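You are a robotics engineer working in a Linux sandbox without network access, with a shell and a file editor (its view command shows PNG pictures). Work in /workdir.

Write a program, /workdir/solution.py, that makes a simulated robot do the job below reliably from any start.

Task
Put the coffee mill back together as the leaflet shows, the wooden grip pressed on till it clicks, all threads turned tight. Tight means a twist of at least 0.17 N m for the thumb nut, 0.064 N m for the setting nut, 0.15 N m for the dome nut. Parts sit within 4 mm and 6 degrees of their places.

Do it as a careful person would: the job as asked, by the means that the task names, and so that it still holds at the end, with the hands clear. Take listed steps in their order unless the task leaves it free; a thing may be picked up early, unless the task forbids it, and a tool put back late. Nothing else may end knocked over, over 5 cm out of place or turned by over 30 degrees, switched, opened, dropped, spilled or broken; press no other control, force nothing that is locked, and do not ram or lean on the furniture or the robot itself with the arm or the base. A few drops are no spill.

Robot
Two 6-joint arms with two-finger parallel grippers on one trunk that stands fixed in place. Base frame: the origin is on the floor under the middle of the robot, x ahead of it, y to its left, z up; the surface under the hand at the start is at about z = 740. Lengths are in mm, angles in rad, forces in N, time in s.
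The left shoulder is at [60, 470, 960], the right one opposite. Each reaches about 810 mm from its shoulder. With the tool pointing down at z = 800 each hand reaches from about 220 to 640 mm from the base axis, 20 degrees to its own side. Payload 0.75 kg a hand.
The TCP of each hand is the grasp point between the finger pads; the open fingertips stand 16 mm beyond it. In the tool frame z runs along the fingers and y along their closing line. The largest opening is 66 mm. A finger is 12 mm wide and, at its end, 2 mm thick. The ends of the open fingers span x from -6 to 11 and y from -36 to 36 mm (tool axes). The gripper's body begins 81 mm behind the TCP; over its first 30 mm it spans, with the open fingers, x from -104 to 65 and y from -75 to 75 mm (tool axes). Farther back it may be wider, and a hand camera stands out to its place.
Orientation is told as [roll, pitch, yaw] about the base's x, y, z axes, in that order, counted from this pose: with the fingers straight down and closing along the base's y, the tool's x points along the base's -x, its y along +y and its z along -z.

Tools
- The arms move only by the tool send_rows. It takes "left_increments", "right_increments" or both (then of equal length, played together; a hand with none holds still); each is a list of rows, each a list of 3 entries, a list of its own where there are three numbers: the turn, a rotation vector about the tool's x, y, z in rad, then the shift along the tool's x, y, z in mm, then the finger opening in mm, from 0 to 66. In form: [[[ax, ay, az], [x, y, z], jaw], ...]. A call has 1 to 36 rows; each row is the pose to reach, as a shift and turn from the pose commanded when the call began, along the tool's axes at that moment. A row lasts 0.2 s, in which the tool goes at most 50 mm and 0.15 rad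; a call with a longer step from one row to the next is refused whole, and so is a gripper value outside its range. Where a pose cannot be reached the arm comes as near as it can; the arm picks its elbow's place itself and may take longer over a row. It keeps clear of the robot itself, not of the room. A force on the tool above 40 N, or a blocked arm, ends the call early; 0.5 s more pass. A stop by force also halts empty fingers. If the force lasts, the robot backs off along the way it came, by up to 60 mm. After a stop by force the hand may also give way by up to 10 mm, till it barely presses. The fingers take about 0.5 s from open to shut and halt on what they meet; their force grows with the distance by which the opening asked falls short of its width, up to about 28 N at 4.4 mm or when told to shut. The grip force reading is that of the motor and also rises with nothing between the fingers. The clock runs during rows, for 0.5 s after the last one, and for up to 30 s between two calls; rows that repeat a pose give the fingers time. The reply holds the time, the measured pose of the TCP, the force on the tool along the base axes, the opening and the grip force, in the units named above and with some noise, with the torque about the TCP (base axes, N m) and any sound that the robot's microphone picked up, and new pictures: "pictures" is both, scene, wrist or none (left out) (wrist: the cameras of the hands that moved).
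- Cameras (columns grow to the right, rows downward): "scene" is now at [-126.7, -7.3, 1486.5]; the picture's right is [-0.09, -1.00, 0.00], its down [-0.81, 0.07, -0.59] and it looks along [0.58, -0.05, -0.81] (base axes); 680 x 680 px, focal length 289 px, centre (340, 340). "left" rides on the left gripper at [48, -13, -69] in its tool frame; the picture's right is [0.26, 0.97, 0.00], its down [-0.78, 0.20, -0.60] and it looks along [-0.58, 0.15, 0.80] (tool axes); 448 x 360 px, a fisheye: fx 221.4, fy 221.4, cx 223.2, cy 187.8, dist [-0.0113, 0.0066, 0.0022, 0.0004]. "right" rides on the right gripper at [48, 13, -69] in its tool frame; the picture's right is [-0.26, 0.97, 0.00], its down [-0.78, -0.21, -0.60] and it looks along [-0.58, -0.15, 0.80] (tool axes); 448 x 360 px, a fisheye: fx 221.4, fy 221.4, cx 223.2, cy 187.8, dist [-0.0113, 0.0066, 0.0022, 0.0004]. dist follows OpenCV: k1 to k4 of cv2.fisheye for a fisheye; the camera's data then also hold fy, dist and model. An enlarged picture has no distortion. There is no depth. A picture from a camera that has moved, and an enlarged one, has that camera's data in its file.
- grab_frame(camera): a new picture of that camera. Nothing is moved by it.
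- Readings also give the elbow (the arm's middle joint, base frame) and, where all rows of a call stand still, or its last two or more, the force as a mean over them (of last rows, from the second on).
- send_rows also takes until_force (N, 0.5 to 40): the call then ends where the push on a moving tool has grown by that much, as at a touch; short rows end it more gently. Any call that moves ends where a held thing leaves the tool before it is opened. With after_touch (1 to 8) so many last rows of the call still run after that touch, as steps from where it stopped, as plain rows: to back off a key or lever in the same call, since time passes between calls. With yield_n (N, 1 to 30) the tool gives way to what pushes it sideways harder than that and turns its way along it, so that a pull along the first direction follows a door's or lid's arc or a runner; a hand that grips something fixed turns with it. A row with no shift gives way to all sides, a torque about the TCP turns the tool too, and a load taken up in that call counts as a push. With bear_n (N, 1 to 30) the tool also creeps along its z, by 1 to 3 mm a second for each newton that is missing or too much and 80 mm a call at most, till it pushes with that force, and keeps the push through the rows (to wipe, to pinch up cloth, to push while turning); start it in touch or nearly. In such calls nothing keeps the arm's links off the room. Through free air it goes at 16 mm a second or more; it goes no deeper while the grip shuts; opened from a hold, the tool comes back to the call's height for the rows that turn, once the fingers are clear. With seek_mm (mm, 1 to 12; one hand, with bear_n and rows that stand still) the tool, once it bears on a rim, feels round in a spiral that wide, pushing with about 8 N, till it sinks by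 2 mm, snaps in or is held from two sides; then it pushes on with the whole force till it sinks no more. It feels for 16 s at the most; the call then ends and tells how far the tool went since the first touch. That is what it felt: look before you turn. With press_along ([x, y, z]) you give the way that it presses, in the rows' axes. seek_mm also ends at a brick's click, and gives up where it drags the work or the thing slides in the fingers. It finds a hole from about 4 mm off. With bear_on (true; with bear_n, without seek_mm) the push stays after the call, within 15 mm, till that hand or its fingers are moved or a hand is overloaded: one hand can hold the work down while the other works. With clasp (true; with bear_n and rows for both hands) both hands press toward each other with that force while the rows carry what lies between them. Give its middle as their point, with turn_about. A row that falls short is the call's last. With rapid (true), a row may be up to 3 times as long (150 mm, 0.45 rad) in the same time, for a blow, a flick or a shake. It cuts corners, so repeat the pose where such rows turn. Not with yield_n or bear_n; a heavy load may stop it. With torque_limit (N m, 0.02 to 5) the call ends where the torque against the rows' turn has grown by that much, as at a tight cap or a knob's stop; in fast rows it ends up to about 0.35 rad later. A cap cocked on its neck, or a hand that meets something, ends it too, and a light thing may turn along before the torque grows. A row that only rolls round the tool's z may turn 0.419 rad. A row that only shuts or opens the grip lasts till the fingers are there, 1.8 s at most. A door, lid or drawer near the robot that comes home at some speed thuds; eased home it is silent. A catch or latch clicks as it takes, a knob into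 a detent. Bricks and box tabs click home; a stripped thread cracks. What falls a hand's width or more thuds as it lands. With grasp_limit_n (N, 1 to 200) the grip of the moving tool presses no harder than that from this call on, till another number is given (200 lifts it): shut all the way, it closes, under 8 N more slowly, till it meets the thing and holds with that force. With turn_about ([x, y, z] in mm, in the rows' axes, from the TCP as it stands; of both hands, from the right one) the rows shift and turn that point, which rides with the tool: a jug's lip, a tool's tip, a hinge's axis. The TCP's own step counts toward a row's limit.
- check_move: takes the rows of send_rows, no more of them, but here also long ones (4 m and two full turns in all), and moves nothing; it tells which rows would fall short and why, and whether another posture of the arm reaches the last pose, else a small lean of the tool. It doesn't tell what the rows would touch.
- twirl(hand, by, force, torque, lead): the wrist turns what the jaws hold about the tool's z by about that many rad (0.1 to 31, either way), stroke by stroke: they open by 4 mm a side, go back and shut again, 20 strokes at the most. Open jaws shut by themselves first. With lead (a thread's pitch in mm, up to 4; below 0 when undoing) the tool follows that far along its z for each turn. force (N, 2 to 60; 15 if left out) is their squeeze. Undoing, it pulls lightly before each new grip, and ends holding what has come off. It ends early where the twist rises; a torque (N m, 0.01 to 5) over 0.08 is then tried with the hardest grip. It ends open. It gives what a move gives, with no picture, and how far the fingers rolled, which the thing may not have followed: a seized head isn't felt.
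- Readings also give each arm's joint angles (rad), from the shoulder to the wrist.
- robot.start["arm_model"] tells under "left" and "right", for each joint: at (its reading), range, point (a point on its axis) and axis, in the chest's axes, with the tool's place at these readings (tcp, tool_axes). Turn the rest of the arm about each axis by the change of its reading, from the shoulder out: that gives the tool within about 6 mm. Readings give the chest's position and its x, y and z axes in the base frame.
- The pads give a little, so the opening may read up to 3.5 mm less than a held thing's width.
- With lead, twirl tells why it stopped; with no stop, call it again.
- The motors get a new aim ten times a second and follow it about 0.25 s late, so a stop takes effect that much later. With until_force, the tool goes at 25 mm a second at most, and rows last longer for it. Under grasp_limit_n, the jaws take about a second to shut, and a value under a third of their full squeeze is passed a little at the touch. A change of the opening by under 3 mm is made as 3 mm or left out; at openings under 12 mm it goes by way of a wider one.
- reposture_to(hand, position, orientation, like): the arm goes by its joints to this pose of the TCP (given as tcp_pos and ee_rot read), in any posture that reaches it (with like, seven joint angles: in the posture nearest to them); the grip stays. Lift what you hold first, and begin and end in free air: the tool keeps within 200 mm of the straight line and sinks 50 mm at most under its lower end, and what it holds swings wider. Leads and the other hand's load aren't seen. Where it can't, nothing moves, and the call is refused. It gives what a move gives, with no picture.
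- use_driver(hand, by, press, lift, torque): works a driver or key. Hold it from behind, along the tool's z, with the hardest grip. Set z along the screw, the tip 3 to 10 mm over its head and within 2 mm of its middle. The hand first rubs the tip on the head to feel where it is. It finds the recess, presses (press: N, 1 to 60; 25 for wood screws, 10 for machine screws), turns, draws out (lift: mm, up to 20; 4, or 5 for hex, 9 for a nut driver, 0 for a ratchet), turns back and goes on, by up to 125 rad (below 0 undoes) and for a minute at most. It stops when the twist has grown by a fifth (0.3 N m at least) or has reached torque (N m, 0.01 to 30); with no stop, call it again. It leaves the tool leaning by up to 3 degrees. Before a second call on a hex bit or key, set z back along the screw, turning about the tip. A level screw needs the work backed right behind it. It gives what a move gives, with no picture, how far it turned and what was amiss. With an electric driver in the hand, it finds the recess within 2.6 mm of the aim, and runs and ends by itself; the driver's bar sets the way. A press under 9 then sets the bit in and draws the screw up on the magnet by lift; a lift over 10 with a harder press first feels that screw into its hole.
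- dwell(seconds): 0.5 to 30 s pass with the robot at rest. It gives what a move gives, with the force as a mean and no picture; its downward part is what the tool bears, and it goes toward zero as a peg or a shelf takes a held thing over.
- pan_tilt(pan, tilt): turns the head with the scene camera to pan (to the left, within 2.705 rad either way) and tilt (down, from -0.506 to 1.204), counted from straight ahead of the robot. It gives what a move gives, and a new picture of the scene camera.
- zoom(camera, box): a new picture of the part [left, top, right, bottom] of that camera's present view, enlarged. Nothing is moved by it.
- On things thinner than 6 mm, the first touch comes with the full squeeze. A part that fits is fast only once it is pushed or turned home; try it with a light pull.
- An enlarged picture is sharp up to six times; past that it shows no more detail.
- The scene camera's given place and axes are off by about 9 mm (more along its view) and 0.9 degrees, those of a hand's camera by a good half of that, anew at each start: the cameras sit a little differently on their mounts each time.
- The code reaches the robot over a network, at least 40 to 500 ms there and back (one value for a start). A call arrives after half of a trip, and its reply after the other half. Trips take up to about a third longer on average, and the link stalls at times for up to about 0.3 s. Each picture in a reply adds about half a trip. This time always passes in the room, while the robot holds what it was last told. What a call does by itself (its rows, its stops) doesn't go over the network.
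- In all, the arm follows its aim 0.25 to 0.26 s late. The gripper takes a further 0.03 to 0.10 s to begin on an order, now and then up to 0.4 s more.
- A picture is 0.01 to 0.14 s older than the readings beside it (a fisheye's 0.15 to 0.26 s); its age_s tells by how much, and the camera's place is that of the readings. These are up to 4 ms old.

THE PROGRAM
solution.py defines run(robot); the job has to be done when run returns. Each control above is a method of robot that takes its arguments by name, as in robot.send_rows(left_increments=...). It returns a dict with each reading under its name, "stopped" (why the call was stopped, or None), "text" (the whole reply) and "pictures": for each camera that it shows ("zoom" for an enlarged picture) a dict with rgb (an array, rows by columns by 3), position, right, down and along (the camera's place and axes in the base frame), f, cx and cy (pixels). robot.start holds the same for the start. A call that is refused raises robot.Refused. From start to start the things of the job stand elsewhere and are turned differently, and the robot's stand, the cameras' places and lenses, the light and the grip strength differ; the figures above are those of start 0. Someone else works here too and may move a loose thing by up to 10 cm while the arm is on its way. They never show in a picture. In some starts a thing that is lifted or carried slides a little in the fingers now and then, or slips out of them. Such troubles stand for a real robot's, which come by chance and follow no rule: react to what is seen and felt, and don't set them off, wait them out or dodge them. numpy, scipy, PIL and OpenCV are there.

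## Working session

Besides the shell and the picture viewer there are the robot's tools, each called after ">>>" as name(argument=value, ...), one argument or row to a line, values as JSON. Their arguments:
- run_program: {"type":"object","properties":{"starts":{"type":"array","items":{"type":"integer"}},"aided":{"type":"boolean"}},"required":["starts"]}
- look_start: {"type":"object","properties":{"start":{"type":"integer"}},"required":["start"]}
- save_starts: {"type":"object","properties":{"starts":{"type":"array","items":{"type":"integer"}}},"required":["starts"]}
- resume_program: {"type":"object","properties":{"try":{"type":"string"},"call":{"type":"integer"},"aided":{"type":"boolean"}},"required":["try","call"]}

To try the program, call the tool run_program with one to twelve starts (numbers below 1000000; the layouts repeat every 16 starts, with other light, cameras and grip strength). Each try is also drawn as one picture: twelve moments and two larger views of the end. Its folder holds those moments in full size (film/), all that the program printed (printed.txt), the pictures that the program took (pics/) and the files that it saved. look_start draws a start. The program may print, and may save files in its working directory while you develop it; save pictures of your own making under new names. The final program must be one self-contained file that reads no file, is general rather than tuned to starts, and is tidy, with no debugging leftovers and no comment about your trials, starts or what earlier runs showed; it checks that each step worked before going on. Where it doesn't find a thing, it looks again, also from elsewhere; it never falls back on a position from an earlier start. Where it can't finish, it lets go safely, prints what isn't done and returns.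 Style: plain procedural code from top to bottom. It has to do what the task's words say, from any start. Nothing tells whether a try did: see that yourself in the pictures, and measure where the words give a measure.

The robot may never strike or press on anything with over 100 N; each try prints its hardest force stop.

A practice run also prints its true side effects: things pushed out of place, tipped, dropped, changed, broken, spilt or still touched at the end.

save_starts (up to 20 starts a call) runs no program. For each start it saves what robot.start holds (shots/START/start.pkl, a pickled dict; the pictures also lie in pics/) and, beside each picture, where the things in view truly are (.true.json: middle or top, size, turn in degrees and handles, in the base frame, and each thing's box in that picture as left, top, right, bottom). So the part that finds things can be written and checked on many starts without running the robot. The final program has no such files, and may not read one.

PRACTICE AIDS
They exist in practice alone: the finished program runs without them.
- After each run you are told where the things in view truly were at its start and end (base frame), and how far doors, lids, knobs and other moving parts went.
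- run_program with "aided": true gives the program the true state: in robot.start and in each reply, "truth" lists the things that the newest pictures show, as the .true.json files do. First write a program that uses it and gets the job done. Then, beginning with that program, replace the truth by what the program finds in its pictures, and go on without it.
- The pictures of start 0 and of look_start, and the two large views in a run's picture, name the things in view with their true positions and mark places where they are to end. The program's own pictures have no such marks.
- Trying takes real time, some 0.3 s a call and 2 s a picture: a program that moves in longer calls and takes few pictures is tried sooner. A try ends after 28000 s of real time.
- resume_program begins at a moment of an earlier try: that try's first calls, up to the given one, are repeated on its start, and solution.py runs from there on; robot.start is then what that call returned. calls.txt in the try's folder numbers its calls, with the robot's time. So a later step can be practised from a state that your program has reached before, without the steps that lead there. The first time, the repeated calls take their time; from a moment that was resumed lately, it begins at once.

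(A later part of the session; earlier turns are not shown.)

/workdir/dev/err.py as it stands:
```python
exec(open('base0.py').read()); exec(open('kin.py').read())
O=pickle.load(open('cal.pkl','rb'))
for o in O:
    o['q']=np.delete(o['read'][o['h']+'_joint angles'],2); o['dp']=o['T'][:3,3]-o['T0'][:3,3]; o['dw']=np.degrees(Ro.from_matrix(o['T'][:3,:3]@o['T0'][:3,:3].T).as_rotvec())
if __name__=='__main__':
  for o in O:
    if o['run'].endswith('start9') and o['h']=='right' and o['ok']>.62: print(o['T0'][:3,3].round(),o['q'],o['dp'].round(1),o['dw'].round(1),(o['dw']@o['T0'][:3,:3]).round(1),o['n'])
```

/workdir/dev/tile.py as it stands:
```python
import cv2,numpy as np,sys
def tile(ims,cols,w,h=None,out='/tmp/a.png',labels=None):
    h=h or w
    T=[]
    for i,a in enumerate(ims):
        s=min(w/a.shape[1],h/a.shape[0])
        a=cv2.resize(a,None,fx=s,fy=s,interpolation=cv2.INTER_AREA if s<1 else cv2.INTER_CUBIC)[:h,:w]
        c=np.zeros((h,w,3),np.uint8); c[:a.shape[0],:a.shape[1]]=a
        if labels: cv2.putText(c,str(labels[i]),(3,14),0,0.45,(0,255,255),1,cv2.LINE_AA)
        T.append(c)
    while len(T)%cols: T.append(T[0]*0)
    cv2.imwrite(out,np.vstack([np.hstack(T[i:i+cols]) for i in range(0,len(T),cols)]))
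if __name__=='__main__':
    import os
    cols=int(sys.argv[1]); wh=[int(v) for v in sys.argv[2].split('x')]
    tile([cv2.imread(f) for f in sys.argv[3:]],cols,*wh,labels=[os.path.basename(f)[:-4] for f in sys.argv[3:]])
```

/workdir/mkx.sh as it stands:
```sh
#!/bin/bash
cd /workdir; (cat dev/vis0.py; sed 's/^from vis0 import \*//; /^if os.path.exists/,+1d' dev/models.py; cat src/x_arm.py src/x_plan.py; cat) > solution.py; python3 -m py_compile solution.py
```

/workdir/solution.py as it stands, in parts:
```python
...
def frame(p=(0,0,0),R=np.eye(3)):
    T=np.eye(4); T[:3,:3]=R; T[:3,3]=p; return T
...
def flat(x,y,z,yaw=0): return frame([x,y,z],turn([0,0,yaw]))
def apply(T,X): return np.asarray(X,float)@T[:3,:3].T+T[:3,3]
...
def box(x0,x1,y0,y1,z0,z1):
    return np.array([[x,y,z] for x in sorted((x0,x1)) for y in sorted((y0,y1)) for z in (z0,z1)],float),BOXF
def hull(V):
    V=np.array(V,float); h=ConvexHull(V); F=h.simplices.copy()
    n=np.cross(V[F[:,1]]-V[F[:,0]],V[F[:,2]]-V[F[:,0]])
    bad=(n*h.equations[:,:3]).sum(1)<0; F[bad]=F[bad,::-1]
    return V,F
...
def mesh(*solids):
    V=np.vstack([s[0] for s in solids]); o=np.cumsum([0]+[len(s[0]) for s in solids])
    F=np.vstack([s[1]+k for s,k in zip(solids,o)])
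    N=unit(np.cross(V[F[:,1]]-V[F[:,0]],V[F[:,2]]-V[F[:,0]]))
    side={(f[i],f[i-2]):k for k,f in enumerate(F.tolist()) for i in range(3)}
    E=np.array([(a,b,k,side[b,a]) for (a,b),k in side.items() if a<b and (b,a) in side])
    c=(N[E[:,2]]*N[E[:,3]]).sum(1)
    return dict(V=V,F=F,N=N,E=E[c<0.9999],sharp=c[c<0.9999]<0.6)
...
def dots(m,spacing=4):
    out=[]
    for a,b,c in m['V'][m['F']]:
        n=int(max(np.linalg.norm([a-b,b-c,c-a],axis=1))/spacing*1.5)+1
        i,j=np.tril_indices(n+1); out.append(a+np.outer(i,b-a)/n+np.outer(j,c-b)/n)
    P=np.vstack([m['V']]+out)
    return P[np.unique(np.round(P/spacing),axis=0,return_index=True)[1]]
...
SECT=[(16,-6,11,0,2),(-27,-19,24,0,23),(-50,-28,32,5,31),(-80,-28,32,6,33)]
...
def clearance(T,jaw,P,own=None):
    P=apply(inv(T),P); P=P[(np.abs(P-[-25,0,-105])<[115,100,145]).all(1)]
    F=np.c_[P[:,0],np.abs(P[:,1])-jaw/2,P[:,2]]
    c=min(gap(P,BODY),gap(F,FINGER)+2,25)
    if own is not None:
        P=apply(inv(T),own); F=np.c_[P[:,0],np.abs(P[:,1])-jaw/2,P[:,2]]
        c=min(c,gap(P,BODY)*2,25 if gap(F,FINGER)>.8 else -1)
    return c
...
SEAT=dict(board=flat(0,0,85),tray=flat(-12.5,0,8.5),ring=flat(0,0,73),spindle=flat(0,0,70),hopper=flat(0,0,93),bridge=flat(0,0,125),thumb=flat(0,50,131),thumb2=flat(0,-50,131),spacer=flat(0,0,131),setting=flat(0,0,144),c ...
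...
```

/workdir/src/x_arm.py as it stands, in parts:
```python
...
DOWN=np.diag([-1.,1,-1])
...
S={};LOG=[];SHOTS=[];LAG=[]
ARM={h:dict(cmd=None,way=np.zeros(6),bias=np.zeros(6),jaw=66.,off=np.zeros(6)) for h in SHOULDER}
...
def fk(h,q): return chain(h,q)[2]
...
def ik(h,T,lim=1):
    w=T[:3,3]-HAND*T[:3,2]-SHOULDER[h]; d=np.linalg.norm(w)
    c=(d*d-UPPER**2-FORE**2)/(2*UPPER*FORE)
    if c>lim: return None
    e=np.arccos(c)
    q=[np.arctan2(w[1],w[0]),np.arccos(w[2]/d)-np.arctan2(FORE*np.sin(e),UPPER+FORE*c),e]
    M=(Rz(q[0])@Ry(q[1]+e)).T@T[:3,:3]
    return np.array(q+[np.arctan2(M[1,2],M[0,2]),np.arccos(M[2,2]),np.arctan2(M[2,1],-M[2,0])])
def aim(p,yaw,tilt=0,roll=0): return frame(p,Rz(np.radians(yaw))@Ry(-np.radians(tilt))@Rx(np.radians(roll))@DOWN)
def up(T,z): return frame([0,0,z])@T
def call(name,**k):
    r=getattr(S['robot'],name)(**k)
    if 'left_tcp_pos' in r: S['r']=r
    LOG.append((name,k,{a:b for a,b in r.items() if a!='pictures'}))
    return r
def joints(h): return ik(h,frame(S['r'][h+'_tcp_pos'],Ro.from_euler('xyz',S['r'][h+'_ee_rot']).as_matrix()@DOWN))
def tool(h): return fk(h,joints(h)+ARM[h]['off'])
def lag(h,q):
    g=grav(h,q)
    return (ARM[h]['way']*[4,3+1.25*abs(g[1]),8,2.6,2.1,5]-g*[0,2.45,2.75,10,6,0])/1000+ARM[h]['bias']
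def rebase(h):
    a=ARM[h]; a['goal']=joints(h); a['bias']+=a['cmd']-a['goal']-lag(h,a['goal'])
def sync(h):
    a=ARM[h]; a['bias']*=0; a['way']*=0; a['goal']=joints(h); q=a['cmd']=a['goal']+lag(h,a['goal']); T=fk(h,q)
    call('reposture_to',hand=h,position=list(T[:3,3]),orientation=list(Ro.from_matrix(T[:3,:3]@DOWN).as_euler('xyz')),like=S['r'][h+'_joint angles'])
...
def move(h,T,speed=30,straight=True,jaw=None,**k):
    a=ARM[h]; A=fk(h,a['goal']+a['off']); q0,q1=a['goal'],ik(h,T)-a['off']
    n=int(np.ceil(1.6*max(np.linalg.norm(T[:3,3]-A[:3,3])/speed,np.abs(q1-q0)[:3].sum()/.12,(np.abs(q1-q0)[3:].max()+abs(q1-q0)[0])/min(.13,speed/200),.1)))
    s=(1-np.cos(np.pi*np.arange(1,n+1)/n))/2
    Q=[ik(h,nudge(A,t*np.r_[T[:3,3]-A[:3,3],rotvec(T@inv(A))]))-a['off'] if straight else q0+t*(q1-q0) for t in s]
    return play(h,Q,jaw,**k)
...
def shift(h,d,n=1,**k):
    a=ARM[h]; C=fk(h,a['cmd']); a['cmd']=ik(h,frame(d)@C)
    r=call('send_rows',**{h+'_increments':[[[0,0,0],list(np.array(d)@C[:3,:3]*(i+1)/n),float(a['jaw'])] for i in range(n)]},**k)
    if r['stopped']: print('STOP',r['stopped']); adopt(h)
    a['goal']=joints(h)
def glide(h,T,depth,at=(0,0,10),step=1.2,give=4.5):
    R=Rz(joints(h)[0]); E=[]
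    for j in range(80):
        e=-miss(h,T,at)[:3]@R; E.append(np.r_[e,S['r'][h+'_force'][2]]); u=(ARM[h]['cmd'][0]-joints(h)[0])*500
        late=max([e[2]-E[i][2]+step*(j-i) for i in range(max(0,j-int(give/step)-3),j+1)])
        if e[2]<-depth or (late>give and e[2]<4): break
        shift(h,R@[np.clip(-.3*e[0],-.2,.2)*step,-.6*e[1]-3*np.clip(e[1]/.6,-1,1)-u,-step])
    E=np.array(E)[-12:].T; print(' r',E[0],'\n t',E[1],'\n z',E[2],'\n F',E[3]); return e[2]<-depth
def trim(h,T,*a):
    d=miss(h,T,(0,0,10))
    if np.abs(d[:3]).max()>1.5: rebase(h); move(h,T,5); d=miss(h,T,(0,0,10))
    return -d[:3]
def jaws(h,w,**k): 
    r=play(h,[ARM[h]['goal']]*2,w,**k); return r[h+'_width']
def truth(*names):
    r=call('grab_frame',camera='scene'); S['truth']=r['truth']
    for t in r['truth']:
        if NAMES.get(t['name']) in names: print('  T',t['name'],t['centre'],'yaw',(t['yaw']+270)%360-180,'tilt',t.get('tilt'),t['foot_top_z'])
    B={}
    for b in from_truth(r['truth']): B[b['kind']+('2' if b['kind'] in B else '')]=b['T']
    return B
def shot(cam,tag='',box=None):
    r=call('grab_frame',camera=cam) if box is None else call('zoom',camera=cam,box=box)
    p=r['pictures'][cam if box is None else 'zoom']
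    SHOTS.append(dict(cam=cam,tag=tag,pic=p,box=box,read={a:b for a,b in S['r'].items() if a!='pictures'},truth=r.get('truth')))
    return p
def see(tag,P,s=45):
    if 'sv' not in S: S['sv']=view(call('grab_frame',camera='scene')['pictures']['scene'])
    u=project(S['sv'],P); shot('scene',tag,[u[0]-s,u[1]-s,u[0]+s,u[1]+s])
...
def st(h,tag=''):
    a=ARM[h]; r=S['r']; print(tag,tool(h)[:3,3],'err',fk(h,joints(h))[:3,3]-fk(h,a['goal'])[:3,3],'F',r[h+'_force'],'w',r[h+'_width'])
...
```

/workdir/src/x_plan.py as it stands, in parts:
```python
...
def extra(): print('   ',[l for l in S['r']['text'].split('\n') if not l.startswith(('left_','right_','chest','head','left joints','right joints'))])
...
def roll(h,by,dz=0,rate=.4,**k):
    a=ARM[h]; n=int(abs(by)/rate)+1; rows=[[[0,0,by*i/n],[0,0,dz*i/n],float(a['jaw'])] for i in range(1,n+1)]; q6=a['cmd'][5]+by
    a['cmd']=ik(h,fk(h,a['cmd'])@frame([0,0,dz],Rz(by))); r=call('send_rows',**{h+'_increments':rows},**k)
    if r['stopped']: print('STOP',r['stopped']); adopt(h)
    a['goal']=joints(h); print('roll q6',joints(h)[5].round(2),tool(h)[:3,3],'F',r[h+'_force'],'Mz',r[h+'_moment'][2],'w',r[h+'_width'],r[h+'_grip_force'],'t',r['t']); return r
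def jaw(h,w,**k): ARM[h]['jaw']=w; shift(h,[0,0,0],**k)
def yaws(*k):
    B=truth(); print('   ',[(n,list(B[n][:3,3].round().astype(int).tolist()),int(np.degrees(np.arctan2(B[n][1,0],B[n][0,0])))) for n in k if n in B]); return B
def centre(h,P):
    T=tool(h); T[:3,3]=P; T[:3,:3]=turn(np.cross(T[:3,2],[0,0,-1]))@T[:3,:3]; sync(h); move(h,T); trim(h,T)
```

```bash
cd /workdir && cat dev/fit2.py dev/fit4.py dev/err2.py dev/sh.py; nproc; free -g
```

```text
from ba import *
from base0 import pose
import pickle,time
from tile import tile
np.set_printoptions(precision=2,suppress=True,linewidth=200)
shots=[];MT={}
tool=ent(np.eye(4),[0]*6)
for run in [f'007_start{s}' for s in [0,1,2,3,4,6,10,13]]+['004_start9','008_start9']:
    S,L=pickle.load(open(f'../runs/{run}/data.pkl','rb'))
    for h in ['right','left']:
        Z=[x for x in S if x['tag'] in('jawz','jaw','sidew') and x['cam']==h][:6]
        if not Z: continue
        rig=ent(inv(frame(*pose(h,Z[0]['read'])))@view(Z[0]['pic'])['T'],[5,5,5,.5,.5,.5])
        sh=[dict(v=view(x['pic']),rig=rig,off=np.eye(4),items=[('finger',tool,flat(0,x['read'][h+'_width']/2,0)),('finger-',tool,flat(0,-x['read'][h+'_width']/2,0))]) for x in Z]
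        g=np.arange(-16,16.1,1.); cand=np.array(np.meshgrid(g,g,g*1.4)).reshape(3,-1).T.astype(np.float32); sc=0
        for s in sh[::2]:
            v=s['v']; v['T']=rig['T']; B=[dict(mesh=MESH[k],T=o) for k,e,o in s['items']]; C=channels(v,1.5)
            for b,(E,t,P) in zip(B,edges(v,B,14)):
                V=b['mesh']['V']; tg=pixel(v,P+.01*unit(V[E[:,1]]-V[E[:,0]])@v['T'][:3,:3])-pixel(v,P); K=np.round(np.arctan2(tg[:,0],-tg[:,1])/np.pi*8).astype(int)%8
                u=np.round(pixel(v,P.astype(np.float32)-cand[:,None])).astype(int); sc=sc+C[K,u[...,1].clip(0,359),u[...,0].clip(0,447)].sum(1)
        rig['T']=rig['T']@frame(cand[sc.argmax()])
        ba(sh,[6,4]); shots+=sh; MT[run[4:],h]=rig
ba(shots,[8,6,6,4,4,3,3,2,2],['finger'],say=True,fixed=[('finger','t1')]); showdims(['finger'])
for k,r in MT.items(): print(k,offset(r)*[1,1,1,57.3,57.3,57.3],offset(r)[:3]@r['T'][:3,:3])
print(np.mean([offset(r) for r in MT.values()],0)*[1,1,1,57.3,57.3,57.3],np.std([offset(r) for r in MT.values()],0)*[1,1,1,57.3,57.3,57.3])
pickle.dump(MT,open('mounts.pkl','wb')); savedims()
def dr(s):
    v=dict(s['v']); v['rgb']=(255*(v['rgb']/255.)**0.6).astype('uint8'); return draw(v,s['B'],1.15,spacing=3)
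tile([dr(shots[i]) for i in(1,3,5,19,21,22)],3,515)
from ba import *
from base0 import pose
import pickle,time
from tile import tile
np.set_printoptions(precision=2,suppress=True,linewidth=200)
W=pickle.load(open('world.pkl','rb')); MT=pickle.load(open('mounts.pkl','rb'))
SH={1:shade(1),-1:shade(-1)}
OUT=[]
for run in ['008_start9','005_start9']+list(W)[1:]:
    S,L=pickle.load(open(f'../runs/{run}/data.pkl','rb'))
    B,srig=W[run if run in W else '008_start9']; items=[(b['kind'],b,np.eye(4)) for b in B]
    shots=[dict(v=view(x['pic']),rig=srig,off=np.eye(4),items=items) for x in S if x['tag']=='tile']; cal=[]
    for x in S:
        if x['tag'] not in('cal','part'): continue
        h=x['cam']; w=x['read'][h+'_width']/2
        if x['tag']=='cal': rig=ent(frame(*pose(h,x['read'])),[10,10,10,4,4,4])
        s=dict(v=view(x['pic']),rig=rig,off=MT[run[4:],h]['T'],items=items,shade=[(SH[k],flat(0,k*w,0)) for k in SH],x=x)
        if x['tag']=='cal':
            coarse(s,8,.7,5)
            Bf=[(k,ent(b['T'],[0]*6),o) for k,b,o in items]; s['items']=Bf; ba([s],[6,4,3,2]); s['items']=items; cal.append(s)
        shots.append(s)
    if run=='008_start9':
        ks=[k for k in D0 if k!='finger']
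        ba(shots,[5,4,3,3,2,2,2],ks,say=False,fixed=[('case','br')]); showdims(ks); savedims()
        for k in ks: MESH[k]=build(k)
        tile([draw(s['v'],s['B'],1.15,spacing=3) for s in [cal[0],cal[3],cal[9]]+[[s for s in shots if s.get('x',{}).get('tag')=='part'][i] for i in(13,23,36)]],3,515)
    elif run!='005_start9': ba(shots,[2,2])
    print(run,np.array([s['ok'] for s in cal]).round(1)[:24]); 
    for s in cal: OUT.append(dict(run=run,h=s['x']['cam'],read=s['x']['read'],T=s['rig']['T'],T0=s['rig']['T0'],ok=s['ok'],n=s['n']))
pickle.dump(OUT,open('cal.pkl','wb')); pickle.dump(W,open('world.pkl','wb'))
exec(open('err.py').read().split("if __name__")[0])
import collections
from scipy.optimize import least_squares
def myq(h,read):
    q=np.delete(read[h+'_joint angles'],2)+[0,.196,-.196,0,0,0]
    return q*[-1,1,1,-1,1,-1] if h=='left' else q
def chain(h,q):
    R0=Rz(q[0]);A=R0@Ry(q[1]); B=A@Ry(q[2]); C=B@Rz(q[3]); D=C@Ry(q[4]); E=D@Rz(q[5])
    s=SHOULDER[h]; e=s+UPPER*A[:,2]; w=e+FORE*B[:,2]; t=w+HAND*E[:,2]
    return np.array([s,s,e,w,w,w]),np.array([[0,0,1],R0[:,1],A[:,1],B[:,2],C[:,1],D[:,2]]),t,E
def grav(h,q):
    P,Z,t,E=chain(h,q)
    ms=[(0.8,(P[1]+P[2])/2,2),(0.9,(P[2]+P[3])/2,3),(0.9,P[3]+E@[-20,0,85],6)]
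    return np.array([sum(Z[j]@np.cross(c-P[j],[0,0,-9.81*m])/1000 for m,c,n in ms if j<n) for j in range(6)])
G=collections.defaultdict(list)
for o in O:
    if o['ok']>.62:
        o['q']=myq(o['h'],o['read']); G[o['run'][4:],o['h']].append(o)
def design(o,use):
    P,Z,t,E=chain(o['h'],o['q']); J=np.hstack([np.cross(Z,t-P),Z]).T; g=grav(o['h'],o['q'])
    cols=[J]
    if 'g' in use: cols.append((J*g)[:,1:5])
    if 's' in use: cols.append((J*np.tanh(g/.05))[:,3:5])
    if 'r' in use: cols.append(np.vstack([np.zeros((3,2)),E[:,:2]]))
    if 't' in use: cols.append(np.vstack([E*57.3,np.zeros((3,3))]))
    if 'b' in use: cols.append(np.vstack([np.eye(3)*57.3,np.zeros((3,3))]))
    if 'B' in use: cols.append(np.hstack([np.cross(np.eye(3)[:2],t-P[0]),np.eye(3)[:2]]).T)
    if 'k' in use: cols.append(J*(o['q']-[0,.4,1.2,0,1.5,0]))
    return np.hstack(cols)
Wt=np.array([1,1,1,150,150,150.])
if __name__=='__main__':
 for use in ['','r','rt','g','grt','grtb','gsrtb','grtbB','grtbk','gsrtbBk']:
  print('==',use)
  out=[]
  for k,L in G.items():
    A=np.vstack([design(o,use)*Wt[:,None] for o in L]); b=np.concatenate([np.r_[o['dp'],np.radians(o['dw'])]*Wt for o in L])
    x=np.linalg.solve(A.T@A+np.eye(A.shape[1])*200,A.T@b); r=((b-A@x).reshape(-1,6)/Wt)*[1,1,1,57.3,57.3,57.3]
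    out.append(r)
    if k[0]=='start9' or use=='grt': print(k,r.std(0),np.degrees(x).round(1))
  print(np.vstack(out).std(0))
import pickle,sys,glob,numpy as np
from tile import tile
run=sorted(glob.glob('/workdir/runs/*'))[-1] if len(sys.argv)<2 or sys.argv[1]=='-' else glob.glob('/workdir/runs/'+sys.argv[1]+'*')[0]
S=pickle.load(open(run+'/data.pkl','rb'))[0]
if len(sys.argv)>2: S=eval('S['+sys.argv[2]+']') if ':' in sys.argv[2] else [S[int(i)] for i in sys.argv[2].split(',')]
tile([(255*(x['pic']['rgb'][:,:,::-1]/255.)**.7).astype('uint8') for x in S],min(len(S),3 if len(S)<7 else 4),448 if len(S)<7 else 380,labels=[f"{i} {x['tag']}" for i,x in enumerate(S)])
2
               total        used        free      shared  buff/cache   available
Mem:               3           0           3           0           0           3
Swap:              0           0           0
```

```bash
cd /workdir && tail -n 22 runs/030_start9/printed.txt | cut -c1-220; echo; echo 031; head -n 50 runs/031_start9/printed.txt | cut -c1-200; echo 034; tail -n 24 runs/034_start9/printed.txt | cut -c1-200; ls runs/035_start9; tail -5 runs/035_start9/calls.txt | cut -c1-200
```

```text
  T thumb nut [322.0, 3.0, 877.0] yaw -89.0 tilt 0 [871.0, 884.0]
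roll q6 -2.58 [322.    0.5 892. ] F [1.0, -1.8, 0.9] Mz -0.03 w 29.6 0.0 t 603.1
call 24
STOP stopped in row 12 (left hand): the torque grew by the amount asked; the commanded pose is now the measured one
roll q6 0.05 [322.5   3.6 891.1] F [1.1, -3.8, 2.1] Mz -0.15 w 22.0 32.6 t 609.9
  T mill case [275.0, 1.0, 812.0] yaw 86.0 tilt 0 [740.0, 884.0]
  T thumb nut [365.0, 39.0, 746.0] yaw 56.0 tilt 0 [740.0, 753.0]
  T thumb nut [325.0, -3.0, 877.0] yaw 133.0 tilt 0 [870.0, 883.0]
    ['t: 609.9', 'stops so far: 1', 'stopped in row 12 (left hand): the torque grew by the amount asked; the commanded pose is now the measured one']
call 26
roll q6 0.05 [322.5   3.6 891.1] F [1.9, -4.1, 4.7] Mz 0.09 w 22.0 33.0 t 610.9
roll q6 0.07 [322.6   3.6 891.1] F [1.8, -3.3, 5.3] Mz 0.11 w 22.0 32.8 t 611.7
roll q6 0.09 [322.7   3.7 891.1] F [2.0, -4.2, 5.0] Mz 0.18 w 22.0 32.9 t 612.5
roll q6 0.11 [322.8   3.7 891.1] F [2.8, -2.8, 4.9] Mz 0.13 w 22.0 33.2 t 613.3
roll q6 0.13 [322.9   3.8 891.1] F [-1.2, 0.7, 0.3] Mz 0.17 w 22.0 32.9 t 614.1
roll q6 0.15 [323.    3.9 891.1] F [-0.9, 0.7, -1.6] Mz 0.15 w 22.0 33.0 t 615.0
roll q6 0.17 [323.2   3.8 891.1] F [2.6, -5.3, 3.6] Mz 0.16 w 22.0 33.1 t 615.8
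roll q6 0.19 [323.2   4.4 891.1] F [0.3, -1.3, -0.7] Mz 0.15 w 22.0 32.8 t 616.6
  T mill case [275.0, 1.0, 812.0] yaw 86.0 tilt 0 [740.0, 884.0]
  T thumb nut [365.0, 39.0, 746.0] yaw 56.0 tilt 0 [740.0, 753.0]
  T thumb nut [325.0, -2.0, 877.0] yaw 125.0 tilt 0 [870.0, 883.0]
    ['t: 616.6', 'stops so far: 1']

031
  T thumb nut [365.0, 39.0, 746.0] yaw 56.0 tilt 0 [740.0, 753.0]
  T thumb nut [325.0, -2.0, 877.0] yaw 125.0 tilt 0 [870.0, 883.0]
[0.  0.7 0.2]
  T iron bridge [276.0, 2.0, 869.0] yaw -94.0 tilt 2 [863.0, 875.0]
roll q6 -2.57 [325.   -1.5 886.2] F [-2.2, 2.6, 0.0] Mz 0.17 w 23.6 33.2 t 635.2
   case 86.0 nut 119.0 [325.  -2. 870.] None
roll q6 -2.45 [325.2  -1.6 886.2] F [2.3, -4.2, 2.3] Mz 0.18 w 23.6 33.5 t 636.2
   case 86.0 nut 112.0 [325.  -2. 870.] None
roll q6 -2.33 [325.2  -1.5 886.2] F [-2.2, 2.9, 0.2] Mz 0.17 w 23.6 33.0 t 637.2
   case 86.0 nut 105.0 [325.  -3. 870.] None
roll q6 -2.21 [325.3  -1.6 886.2] F [-0.7, -0.3, -0.4] Mz 0.19 w 23.6 33.2 t 638.2
   case 86.0 nut 98.0 [325.  -3. 870.] None
roll q6 -2.09 [325.3  -1.6 886.2] F [-0.2, 0.8, -0.1] Mz 0.21 w 23.6 33.3 t 639.2
   case 86.0 nut 91.0 [325.  -2. 870.] None
roll q6 -1.97 [325.4  -1.7 886.2] F [0.8, -0.8, -0.5] Mz 0.22 w 23.6 32.9 t 640.2
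   case 86.0 nut 84.0 [325.  -2. 870.] None
roll q6 -1.84 [325.5  -1.7 886.1] F [1.8, -4.9, 0.6] Mz 0.2 w 23.6 32.7 t 641.2
   case 86.0 nut 77.0 [325.  -2. 870.] None
roll q6 -1.73 [325.5  -1.8 886.1] F [0.8, -0.3, 0.4] Mz 0.24 w 23.6 32.8 t 642.2
   case 86.0 nut 71.0 [325.  -2. 870.] None
roll q6 -1.61 [325.5  -1.8 886.1] F [0.6, 0.3, 0.1] Mz 0.22 w 23.6 32.5 t 643.2
   case 86.0 nut 64.0 [325.  -3. 870.] None
roll q6 -1.49 [325.6  -2.  886.3] F [1.6, -4.5, -0.2] Mz 0.26 w 23.6 33.3 t 644.2
   case 86.0 nut 57.0 [325.  -3. 870.] None
roll q6 -1.37 [325.6  -2.1 886.3] F [0.7, -0.8, -0.2] Mz 0.29 w 23.6 32.8 t 645.1
   case 86.0 nut 50.0 [325.  -3. 870.] None
roll q6 -1.25 [325.7  -2.2 886.2] F [1.6, -5.3, 0.2] Mz 0.22 w 23.6 33.1 t 646.1
   case 86.0 nut 43.0 [325.  -3. 870.] None
roll q6 -1.13 [325.5  -2.2 886.2] F [0.4, -1.4, -0.5] Mz 0.25 w 23.6 33.0 t 647.1
   case 86.0 nut 36.0 [325.  -2. 870.] None
roll q6 -1.01 [325.5  -2.3 886.2] F [1.1, -2.8, 0.5] Mz 0.26 w 23.6 33.5 t 648.1
   case 86.0 nut 29.0 [325.  -2. 870.] None
roll q6 -0.88 [325.5  -2.4 886.2] F [-0.2, -1.7, 0.4] Mz 0.39 w 23.6 33.2 t 649.1
   case 86.0 nut 23.0 [325.  -2. 870.] None
roll q6 -0.77 [325.5  -2.5 886.2] F [0.4, -1.2, 0.9] Mz 0.31 w 23.6 32.7 t 650.1
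   case 86.0 nut 16.0 [325.  -2. 870.] None
  T red hopper [271.0, 4.0, 850.0] yaw 101.0 tilt 3 [832.0, 868.0]
  T iron bridge [276.0, 2.0, 870.0] yaw -94.0 tilt 4 [863.0, 876.0]
    ['t: 650.1', 'stops so far: 1']
034
roll q6 -2.48 [275.    2.3 908.1] F [-1.4, 2.5, 0.1] Mz -0.03 w 40.7 0.1 t 761.9
roll q6 2.53 [276.5   0.1 901.9] F [0.1, 0.6, 7.2] Mz 0.07 w 30.8 33.3 t 769.1
    [('setting', array([272.,   6., 888.]), 31), ('spindle', array([272.,   6., 810.]), 174), ('case', array([273.,   4., 740.]), 89)]
roll q6 -2.48 [274.9   3.1 906.3] F [-0.8, 1.1, 0.0] Mz -0.06 w 40.7 0.3 t 774.8
roll q6 2.54 [274.8   2.5 898.6] F [0.9, 0.0, 6.1] Mz 0.04 w 30.8 33.2 t 784.1
    [('setting', array([271.,   8., 887.]), 122), ('spindle', array([271.,   9., 810.]), -175), ('case', array([271.,   7., 740.]), 88)]
roll q6 -2.49 [272.9   5.  904. ] F [1.5, -1.6, 0.0] Mz -0.07 w 40.7 0.1 t 789.5
roll q6 2.53 [271.8   5.7 900.1] F [-1.4, 2.7, 9.5] Mz 0.05 w 33.1 33.2 t 798.0
    [('setting', array([270.,   8., 886.]), -163), ('spindle', array([270.,   8., 810.]), -175), ('case', array([272.,   7., 740.]), 88)]
roll q6 -2.48 [270.6   7.7 904.5] F [1.3, -2.4, -0.5] Mz -0.06 w 39.9 0.1 t 804.0
roll q6 2.54 [274.2   4.2 898.5] F [-1.2, 2.1, 8.5] Mz 0.05 w 30.8 33.1 t 811.6
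    [('setting', array([271.,   8., 885.]), -100), ('spindle', array([271.,   8., 810.]), 175), ('case', array([271.,   7., 740.]), 88)]
roll q6 -2.48 [272.4   6.4 902. ] F [2.1, -2.5, 0.6] Mz -0.02 w 40.7 0.1 t 817.5
roll q6 2.53 [273.    5.1 896.8] F [-2.9, 5.5, 7.0] Mz 0.04 w 32.7 33.0 t 824.8
    [('setting', array([272.,   8., 884.]), -26), ('spindle', array([272.,   8., 810.]), 168), ('case', array([271.,   7., 740.]), 88)]
roll q6 -2.49 [272.2   7.6 901.4] F [-2.5, 5.5, -0.8] Mz -0.09 w 39.9 0.0 t 830.2
roll q6 2.53 [275.    4.4 895.5] F [0.1, 0.6, 9.3] Mz 0.11 w 30.8 32.7 t 839.5
    [('setting', array([271.,   9., 884.]), 35), ('spindle', array([271.,   9., 810.]), 12), ('case', array([271.,   8., 740.]), 88)]
roll q6 -2.48 [272.    8.7 898.6] F [-1.2, 4.6, -0.8] Mz -0.07 w 40.7 0.0 t 845.0
roll q6 2.53 [276.2   5.  896.6] F [-1.5, 3.0, 7.8] Mz 0.1 w 30.8 32.8 t 853.5
    [('setting', array([272.,  11., 884.]), 122), ('spindle', array([272.,  11., 810.]), 99), ('case', array([272.,   9., 740.]), 87)]
roll q6 -2.48 [273.7   8.8 899.5] F [-1.0, 3.2, 0.4] Mz -0.03 w 40.7 0.0 t 859.3
roll q6 2.53 [273.6   7.4 897. ] F [-1.3, 2.0, 9.5] Mz 0.11 w 33.1 32.8 t 868.2
    [('setting', array([272.,  10., 884.]), -164), ('spindle', array([272.,  10., 810.]), 174), ('case', array([272.,   9., 740.]), 87)]
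calls.txt
data.pkl
film
film.png
pics
printed.txt
solution.py
713 1054.3 s send_rows
714 1055.1 s send_rows
715 1055.9 s send_rows
716 1056.0 s grab_frame
717 1056.2 s zoom
```

```bash
cd /workdir && python3 - <<'E'
import re
s=open('src/x_arm.py').read()
s=s.replace("""    return np.array(q+[np.arctan2(M[1,2],M[0,2]),np.arccos(M[2,2]),np.arctan2(M[2,1],-M[2,0])])""",
"""    s=1 if M[0,2]>0 else -1
    return np.array(q+[np.arctan2(s*M[1,2],s*M[0,2]),s*np.arccos(M[2,2]),np.arctan2(s*M[2,1],-s*M[2,0])])""")
open('src/x_arm.py','w').write(s)
E
./mkx.sh <<'E'
E
cat > /tmp/t.py <<'E'
import sys; sys.path.insert(0,'/workdir')
from solution import *
def handdots(w):
    P=[dots(mesh(hull([(x,k*(y+w/2),s[0]) for s in pair for x in s[1:3] for y in s[3:]])),6) for pair in zip(SECT,SECT[1:]) for k in(-1,1)]
    P+=[dots(mesh(hull(v)),6) for v in([(a*x,b*y,z) for a in(-1,1) for b in(-1,1) for x,y in((21,75),(33,25)) for z in(-80,-104)],box(30,65,-29,29,-92,-65)[0],box(-116,-20,-24,24,-148,-96)[0],box(-32,32,-32,32,-230,-100)[0])]
    return np.vstack(P)
C=flat(272,9,740,np.radians(90))
P=np.vstack([apply(C@SEAT[k],DOTS[k.strip('2')]) for k in('board','hopper','bridge','thumb','thumb2')]+[apply(C,DOTS['case'])])
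for tilt in(55,65,75,85):
  for az in(70,90):
    T=aim([272,9,891],az,tilt)@frame([-4,0,-10])
    q=ik('right',T); print(tilt,az,q.round(2),'clear',clearance(T,44,P))
    H=apply(T,handdots(33))
    for z,w in((923,16),(934,32)): print('    ',[int(clearance(aim([272,9,z],a),w,H)) for a in range(-180,180,20)])
print([ik('left',aim([272,9,923],a))[5].round(1).item() for a in range(-180,180,20)])
E
python3 /tmp/t.py
```

```text
55 70 [ 1.1  0.5  1.9 -0.4 -0.2  0.4] clear 6.225860562367208
     [-15, -15, -23, -23, -23, -23, -16, -15, -11, -15, -14, -15, -14, -13, -17, -16, -15, -11]
     [-15, -16, -23, -22, -22, -23, -16, -15, -11, -15, -14, -15, -14, -13, -17, -16, -15, -11]
55 90 [ 1.   0.5  1.8 -1.5 -0.5  1.1] clear 11.310410548281999
     [-11, -15, -15, -23, -23, -23, -23, -16, -15, -11, -15, -14, -15, -14, -13, -17, -16, -15]
     [-11, -15, -16, -23, -22, -22, -23, -16, -15, -11, -15, -14, -15, -14, -13, -17, -16, -15]
65 70 [ 1.1  0.5  2.  -0.2 -0.5  0.1] clear 3.233249578725429
     [-11, -6, -22, -22, -23, -22, -6, -11, -11, -11, -6, -5, -4, -4, -4, -6, -11, -11]
     [-11, -8, -16, -23, -23, -15, -8, -11, -9, -11, -8, -8, -8, -8, -7, -8, -11, -9]
65 90 [ 0.9  0.6  1.9 -1.1 -0.7  0.7] clear 11.815234798806035
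     [-11, -11, -6, -22, -22, -23, -22, -6, -11, -11, -11, -6, -5, -4, -4, -4, -6, -11]
     [-9, -11, -8, -16, -23, -23, -15, -8, -11, -9, -11, -8, -8, -8, -8, -7, -8, -11]
75 70 [ 1.1  0.6  2.  -0.1 -0.8  0.1] clear 1.5572967545146472
     [-1, 4, -9, -20, -20, -9, 4, -1, 0, -1, 5, 5, 5, 5, 4, 5, -1, 0]
     [-3, 5, -5, -11, -12, -4, 5, -2, -1, -3, 5, 3, 3, 4, 2, 5, -2, -1]
75 90 [ 0.9  0.7  1.9 -0.9 -0.9  0.4] clear 11.148606652330425
     [0, -1, 4, -9, -20, -20, -9, 4, -1, 0, -1, 5, 5, 5, 5, 4, 5, -1]
     [-1, -3, 5, -5, -11, -12, -4, 5, -2, -1, -3, 5, 3, 3, 4, 2, 5, -2]
85 70 [ 1.1  0.7  2.  -0.1 -1.1  0.1] clear 0.6961618438337034
     [5, 6, 2, -2, -2, 2, 6, 5, 7, 7, 6, 4, 6, 5, 4, 6, 7, 6]
     [10, 10, 9, 7, 7, 9, 13, 12, 8, 10, 10, 10, 10, 11, 11, 13, 12, 8]
85 90 [ 0.9  0.8  1.9 -0.8 -1.1  0.3] clear 10.5383132718984
     [6, 5, 6, 2, -2, -2, 2, 6, 5, 7, 7, 6, 4, 6, 5, 4, 6, 7]
     [8, 10, 10, 9, 7, 7, 9, 13, 12, 8, 10, 10, 10, 10, 11, 11, 13, 12]
[2.0, 1.7, 1.3, 1.0, 0.6, 0.3, -0.1, -0.4, -0.8, -1.1, -1.5, -1.8, -2.2, -2.5, -2.9, 3.0, 2.7, 2.4]
```

```bash
cd /workdir && cat >> src/x_plan.py <<'E'
def like(h,q):
    q=q*([-1,1,1,-1,1,-1] if h=='left' else 1)-[0,.196,-.196,0,0,0]; return list(np.insert(q,2,0))
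def swing(h,T):
    a=ARM[h]; a['bias']*=0; a['way']*=0; a['goal']=ik(h,T)-a['off']; q=a['cmd']=a['goal']+lag(h,a['goal']); T=fk(h,q)
    call('reposture_to',hand=h,position=list(T[:3,3]),orientation=list(Ro.from_matrix(T[:3,:3]@DOWN).as_euler('xyz')),like=like(h,q)); st(h,'swing'); print(S['r'][h+'_joint angles'],q)
E
./mkx.sh <<'E'
def main():
    h='left'; ARM[h]['jaw']=40; B=yaws('setting','spindle','case'); P=B['setting'][:3,3]
    roll(h,-joints(h)[5]); sync(h); move(h,aim(P+[0,0,20],-70)); move(h,aim(P+[0,0,100],-90))
    g='right'; T=aim(P+[0,0,7],87,87)@frame([-4,0,-10]); jaws(g,50)
    swing(g,up(T@frame([0,0,-90]),60)); move(g,T@frame([0,0,-50])); shot(g,'side'); rebase(g); move(g,T,8); print(trim(g,T)); shot(g,'side'); print(jaws(g,0)); yaws('setting','spindle','case')
    print('call',len(LOG))
    T=aim(P+[0,0,40],-90)@frame([-4,0,0]); move(h,up(T,15),jaw=20); rebase(h); move(h,T,6); print(trim(h,T)); jaw(h,0); see('both',P,60); shot(g,'held')
    print('call',len(LOG))
    for i in range(14): r=roll(h,-.08,rate=.05); print(r['right_moment']); yaws('setting','spindle','case'); extra()
    shot(g,'end')
E
```

```text
(no output)
```

>>> resume_program(
  try="034",
  call=579,
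  aided=true,
)

```text
refused: try: one of 024_start9, 025_start9, 026_start9, 027_start9, 028_start9, 029_start9, 030_start9, 031_start9, 032_start9, 033_start9, 034_start9, 035_start9
```

>>> resume_program(
  try="034_start9",
  call=579,
  aided=true,
)

```text
start 9: the program ran to its end; ended at 916 s after 52 calls; force stops 0; side effects: mill spindle is still touched; mill setting is still touched; picture: runs/036_start9/film.png
truly, at the start (base frame, mm): mill case middle [648.0, -47.0, 812.0], turned -96.0 degrees; grounds tray middle [482.0, 36.0, 757.0], turned -108.0 degrees; top board middle [643.0, 123.0, 754.0], turned -80.0 degrees; burr ring middle [573.0, -170.0, 752.0], turned -111.0 degrees; burr spindle middle [566.0, -247.0, 797.0], turned -126.0 degrees; red hopper middle [679.0, -197.0, 756.0], turned -91.0 degrees; iron bridge middle [411.0, -118.0, 753.0], turned -78.0 degrees; white spacer middle [441.0, 122.0, 746.0], turned -88.0 degrees; mill crank middle [358.0, -128.0, 761.0], turned -78.0 degrees; brass collar middle [517.0, -272.0, 744.0], turned -97.0 degrees; thumb nut middle [371.0, 39.0, 746.0], turned -59.0 degrees; thumb nut middle [438.0, 173.0, 746.0], turned -93.0 degrees; setting nut middle [540.0, 234.0, 745.0], turned -55.0 degrees; dome nut middle [446.0, -229.0, 749.0], turned -98.0 degrees; wooden grip middle [543.0, -333.0, 759.0], turned -68.0 degrees; red wound bobbin middle [390.0, -810.0, 746.0], turned -90.0 degrees
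truly, at the end (base frame, mm): mill case middle [272.0, 9.0, 812.0], turned -3.0 degrees; grounds tray middle [353.0, 118.0, 757.0], turned -141.0 degrees; top board middle [271.0, 9.0, 829.0], turned 177.0 degrees; burr ring middle [272.0, 10.0, 825.0], turned 9.0 degrees; burr spindle middle [270.0, 10.0, 867.0], turned 86.0 degrees; red hopper middle [272.0, 9.0, 850.0], turned 11.0 degrees; iron bridge middle [271.0, 9.0, 869.0], turned 176.0 degrees; white spacer middle [271.0, 10.0, 877.0], turned 175.0 degrees; mill crank middle [358.0, -128.0, 761.0], turned -78.0 degrees; brass collar middle [517.0, -272.0, 744.0], turned -97.0 degrees; thumb nut middle [365.0, 39.0, 746.0], turned -34.0 degrees; thumb nut middle [322.0, 6.0, 877.0], turned 179.0 degrees; setting nut middle [270.0, 10.0, 889.0], turned 108.0 degrees; dome nut middle [446.0, -229.0, 749.0], turned -98.0 degrees; wooden grip middle [543.0, -333.0, 759.0], turned -68.0 degrees; bridge rest middle [385.0, -123.0, 745.0], turned -78.0 degrees
884], -162), ('spindle', [271, 10, 810], 175), ('case', [272, 9, 740], 87)]
    ['t: 904.0', 'stops so far: 1']
roll q6 -0.01 [270.5   8.  924.9] F [-0.2, 2.5, -0.3] Mz -0.12 w 6.5 33.0 t 905.2
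[0.02, 0.06, 0.06]
    [('setting', [271, 9, 884], -162), ('spindle', [271, 10, 810], 175), ('case', [272, 9, 740], 87)]
    ['t: 905.2', 'stops so far: 1']
roll q6 -0.08 [270.7   7.8 924.9] F [-0.1, 1.5, -0.4] Mz -0.16 w 6.5 33.1 t 906.4
[0.05, 0.06, 0.05]
    [('setting', [271, 9, 884], -162), ('spindle', [271, 10, 810], 175), ('case', [272, 9, 740], 87)]
    ['t: 906.4', 'stops so far: 1']
roll q6 -0.16 [271.    7.8 924.9] F [0.4, -0.8, 0.7] Mz -0.1 w 6.5 33.3 t 907.6
[0.07, 0.03, 0.05]
    [('setting', [271, 9, 884], -162), ('spindle', [271, 10, 810], 175), ('case', [272, 9, 740], 87)]
    ['t: 907.6', 'stops so far: 1']
roll q6 -0.24 [270.9   7.9 924.9] F [1.7, -0.8, 0.2] Mz -0.08 w 6.5 32.4 t 908.8
[0.03, 0.07, 0.09]
    [('setting', [271, 9, 884], -162), ('spindle', [271, 10, 810], 175), ('case', [272, 9, 740], 87)]
    ['t: 908.8', 'stops so far: 1']
roll q6 -0.32 [270.8   8.1 924.9] F [-0.7, 1.3, 0.1] Mz -0.14 w 6.5 33.0 t 910.0
[0.02, 0.07, 0.1]
    [('setting', [271, 9, 884], -162), ('spindle', [271, 10, 810], 175), ('case', [272, 9, 740], 87)]
    ['t: 910.0', 'stops so far: 1']
roll q6 -0.4 [270.7   8.2 924.8] F [-3.8, 5.0, -0.6] Mz -0.18 w 6.5 32.7 t 911.1
[-0.13, 0.07, 0.1]
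    [('setting', [270, 10, 884], -162), ('spindle', [270, 10, 810], 176), ('case', [272, 9, 740], 87)]
    ['t: 911.1', 'stops so far: 1']
roll q6 -0.48 [271.    8.2 924.9] F [-0.7, 2.5, 0.2] Mz -0.16 w 6.5 32.8 t 912.3
[-0.04, 0.05, 0.11]
    [('setting', [270, 10, 884], -162), ('spindle', [270, 10, 810], 176), ('case', [272, 9, 740], 87)]
    ['t: 912.3', 'stops so far: 1']
roll q6 -0.56 [271.2   8.1 924.8] F [0.1, 0.3, 0.0] Mz -0.18 w 6.5 32.7 t 913.5
[-0.06, 0.08, 0.05]
    [('setting', [270, 10, 884], -162), ('spindle', [270, 10, 810], 176), ('case', [272, 9, 740], 87)]
    ['t: 913.5', 'stops so far: 1']
roll q6 -0.65 [271.4   8.3 924.9] F [0.0, 1.5, -0.4] Mz -0.14 w 6.5 32.9 t 914.7
[-0.02, 0.05, 0.09]
    [('setting', [270, 10, 884], -162), ('spindle', [270, 10, 810], 176), ('case', [272, 9, 740], 87)]
    ['t: 914.7', 'stops so far: 1']
roll q6 -0.72 [271.8   8.3 924.9] F [0.1, 0.8, -0.6] Mz -0.12 w 6.5 32.8 t 915.9
[-0.03, 0.05, 0.01]
    [('setting', [270, 10, 884], -162), ('spindle', [270, 10, 810], 176), ('case', [272, 9, 740], 87)]
    ['t: 915.9', 'stops so far: 1']
```

```bash
cd /workdir; head -n 28 runs/036_start9/printed.txt | cut -c1-220; python3 dev/sh.py 036
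```

```text
    [('setting', [272, 10, 884], -164), ('spindle', [272, 10, 810], 174), ('case', [272, 9, 740], 87)]
roll q6 0.01 [271.6  11.  899.7] F [0.6, 0.8, -0.9] Mz -0.08 w 39.9 0.1 t 874.3
swing [271.6 -89.2 965.3] err [4.9 0.5 4.9] F [1.0, 1.0, 1.9] w 49.8
[0.759, 0.241, 0.0, 2.407, -0.906, -1.171, 0.332] [ 0.8  0.4  2.2 -0.9 -1.2  0.3]
[-1.1  0.4  0.6]
30.8
    [('setting', [270, 10, 883], -163), ('spindle', [270, 10, 810], 174), ('case', [272, 9, 740], 87)]
call 16
[0.3 2.7 0.4]
call 23
roll q6 0.32 [269.9   7.9 924.7] F [-0.2, 2.0, 0.4] Mz -0.07 w 6.5 33.2 t 900.4
[-0.04, 0.07, -0.02]
    [('setting', [271, 9, 884], -163), ('spindle', [271, 10, 810], 175), ('case', [272, 9, 740], 87)]
    ['t: 900.4', 'stops so far: 1']
roll q6 0.24 [270.    7.9 924.7] F [-1.4, 2.0, -0.2] Mz -0.14 w 6.5 32.9 t 901.6
[-0.01, 0.07, -0.03]
    [('setting', [271, 9, 884], -163), ('spindle', [271, 10, 810], 175), ('case', [272, 9, 740], 87)]
    ['t: 901.6', 'stops so far: 1']
roll q6 0.16 [270.1   8.  924.7] F [-1.6, 5.4, -0.1] Mz -0.18 w 6.5 33.2 t 902.8
[-0.05, 0.08, 0.01]
    [('setting', [271, 9, 884], -162), ('spindle', [271, 10, 810], 175), ('case', [272, 9, 740], 87)]
    ['t: 902.8', 'stops so far: 1']
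roll q6 0.08 [270.3   7.9 924.8] F [-2.4, 3.6, -0.5] Mz -0.16 w 6.5 33.4 t 904.0
[-0.04, 0.06, 0.08]
    [('setting', [271, 9, 884], -162), ('spindle', [271, 10, 810], 175), ('case', [272, 9, 740], 87)]
    ['t: 904.0', 'stops so far: 1']
roll q6 -0.01 [270.5   8.  924.9] F [-0.2, 2.5, -0.3] Mz -0.12 w 6.5 33.0 t 905.2
[0.02, 0.06, 0.06]
```

View /tmp/a.png

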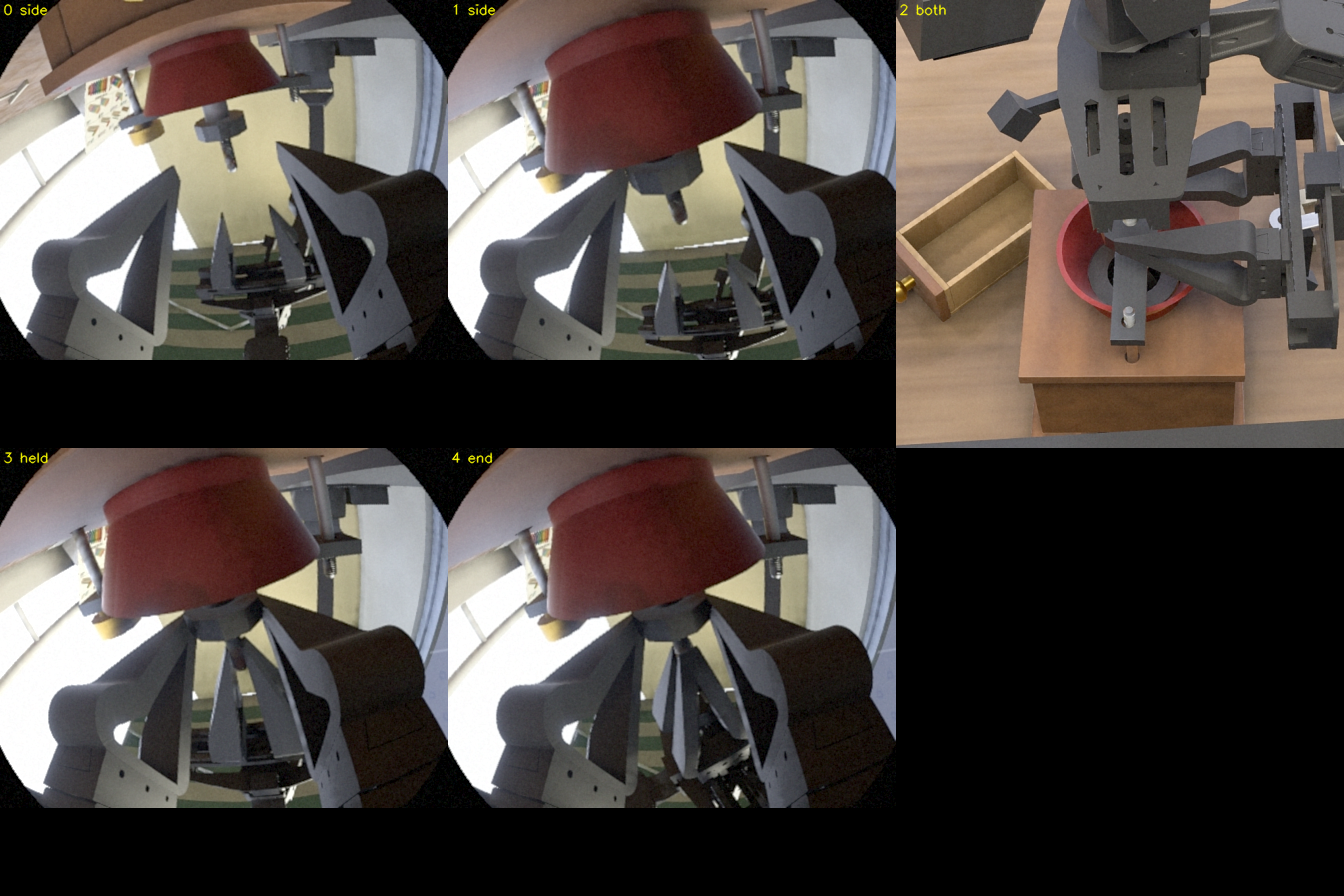

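```bash
cd /workdir
python3 - <<'E'
import pickle,glob
for r in sorted(glob.glob('/workdir/runs/03*')):
    L=pickle.load(open(r+'/data.pkl','rb'))[1]
    s=set()
    for n,k,x in L:
        for l in x['text'].split('\n'):
            if not l.startswith(('left_','right_','chest','head','t:','stops so')): s.add(l[:160])
    print(r,list(s)[:8])
print(L[5][2].keys())
E
./mkx.sh <<'E'
def main():
    h='right'; B=yaws('dome','spindle','case','crank'); T=tool(h); T[:2,3]+=B['spindle'][:2,3]-B['dome'][:2,3]
    glide(h,T,12,give=8); yaws('dome','spindle'); extra()
    for i in range(11):
        jaw(h,33); roll(h,-2.5-joints(h)[5]); B=truth(); centre(h,B['dome'][:3,3]+[0,0,14]); jaw(h,0); shift(h,[0,0,-14],2)
        roll(h,5,1); yaws('dome','spindle','setting','crank','case')
    truth('crank','collar','dome'); see('end',B['dome'][:3,3]); print('call',len(LOG))
E
```

```text
/workdir/runs/030_start9 ['stopped in row 12 (left hand): the torque grew by the amount asked; the commanded pose is now the measured one', "left joints allow a turn about the tool's z of: [2.967, -2.967]", "left joints allow a turn about the tool's z of: [0.349, -5.585]", "left joints allow a turn about the tool's z of: [2.793, -3.142]", "left joints allow a turn about the tool's z of: [5.585, -0.349]", "left joints allow a turn about the tool's z of: [2.967, -3.142]", 'taken']
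/workdir/runs/031_start9 ["left joints allow a turn about the tool's z of: [4.712, -1.222]", "left joints allow a turn about the tool's z of: [4.887, -1.222]", "left joints allow a turn about the tool's z of: [4.887, -1.047]", "left joints allow a turn about the tool's z of: [5.236, -0.873]", "left joints allow a turn about the tool's z of: [4.363, -1.571]", '1.97 times; it has an f, cx and cy of its own', "left joints allow a turn about the tool's z of: [5.236, -0.698]", "left joints allow a turn about the tool's z of: [4.014, -1.92]"]
/workdir/runs/032_start9 ['taken', "left joints allow a turn about the tool's z of: [0.349, -5.585]"]
/workdir/runs/033_start9 ["left joints allow a turn about the tool's z of: [3.142, -2.793]", "left joints allow a turn about the tool's z of: [3.491, -2.618]", "left joints allow a turn about the tool's z of: [4.363, -1.571]", '1.97 times; it has an f, cx and cy of its own', "left joints allow a turn about the tool's z of: [0.524, -5.585]", "left joints allow a turn about the tool's z of: [0.349, -5.585]", "left joints allow a turn about the tool's z of: [3.142, -2.967]", "left joints allow a turn about the tool's z of: [2.793, -3.142]"]
/workdir/runs/034_start9 ['1.97 times; it has an f, cx and cy of its own', "left joints allow a turn about the tool's z of: [0.524, -5.585]", "left joints allow a turn about the tool's z of: [0.349, -5.585]", 'taken', "left joints allow a turn about the tool's z of: [5.411, -0.524]"]
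/workdir/runs/035_start9 ["left joints allow a turn about the tool's z of: [3.142, -2.967]", "right joints allow a turn about the tool's z of: [2.618, -3.316]", "left joints allow a turn about the tool's z of: [4.014, -1.92]", "left joints allow a turn about the tool's z of: [5.236, -0.873]", "left joints allow a turn about the tool's z of: [4.189, -1.745]", "right joints allow a turn about the tool's z of: [4.014, -1.92]", "left joints allow a turn about the tool's z of: [4.538, -1.396]", "right joints allow a turn about the tool's z of: [4.538, -1.396]"]
/workdir/runs/036_start9 ["left joints allow a turn about the tool's z of: [2.618, -3.316]", "left joints allow a turn about the tool's z of: [3.142, -2.793]", "left joints allow a turn about the tool's z of: [3.491, -2.443]", "left joints allow a turn about the tool's z of: [2.967, -2.967]", "left joints allow a turn about the tool's z of: [3.316, -2.793]", "left joints allow a turn about the tool's z of: [3.142, -2.967]", "right joints allow a turn about the tool's z of: [2.793, -1.92]", "right joints allow a turn about the tool's z of: [2.443, -3.491]"]
dict_keys(['stopped', 'text', 't', 'left_tcp_pos', 'left_ee_rot', 'left_force', 'left_moment', 'left_width', 'left_grip_force', 'left_joint angles', 'left_elbow', 'right_tcp_pos', 'right_ee_rot', 'right_force', 'right_moment', 'right_width', 'right_grip_force', 'right_joint angles', 'right_elbow', "left joints allow a turn about the tool's z of", 'chest position', 'chest axes', 'head pan, tilt', 'stops so far', 'truth'])
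```

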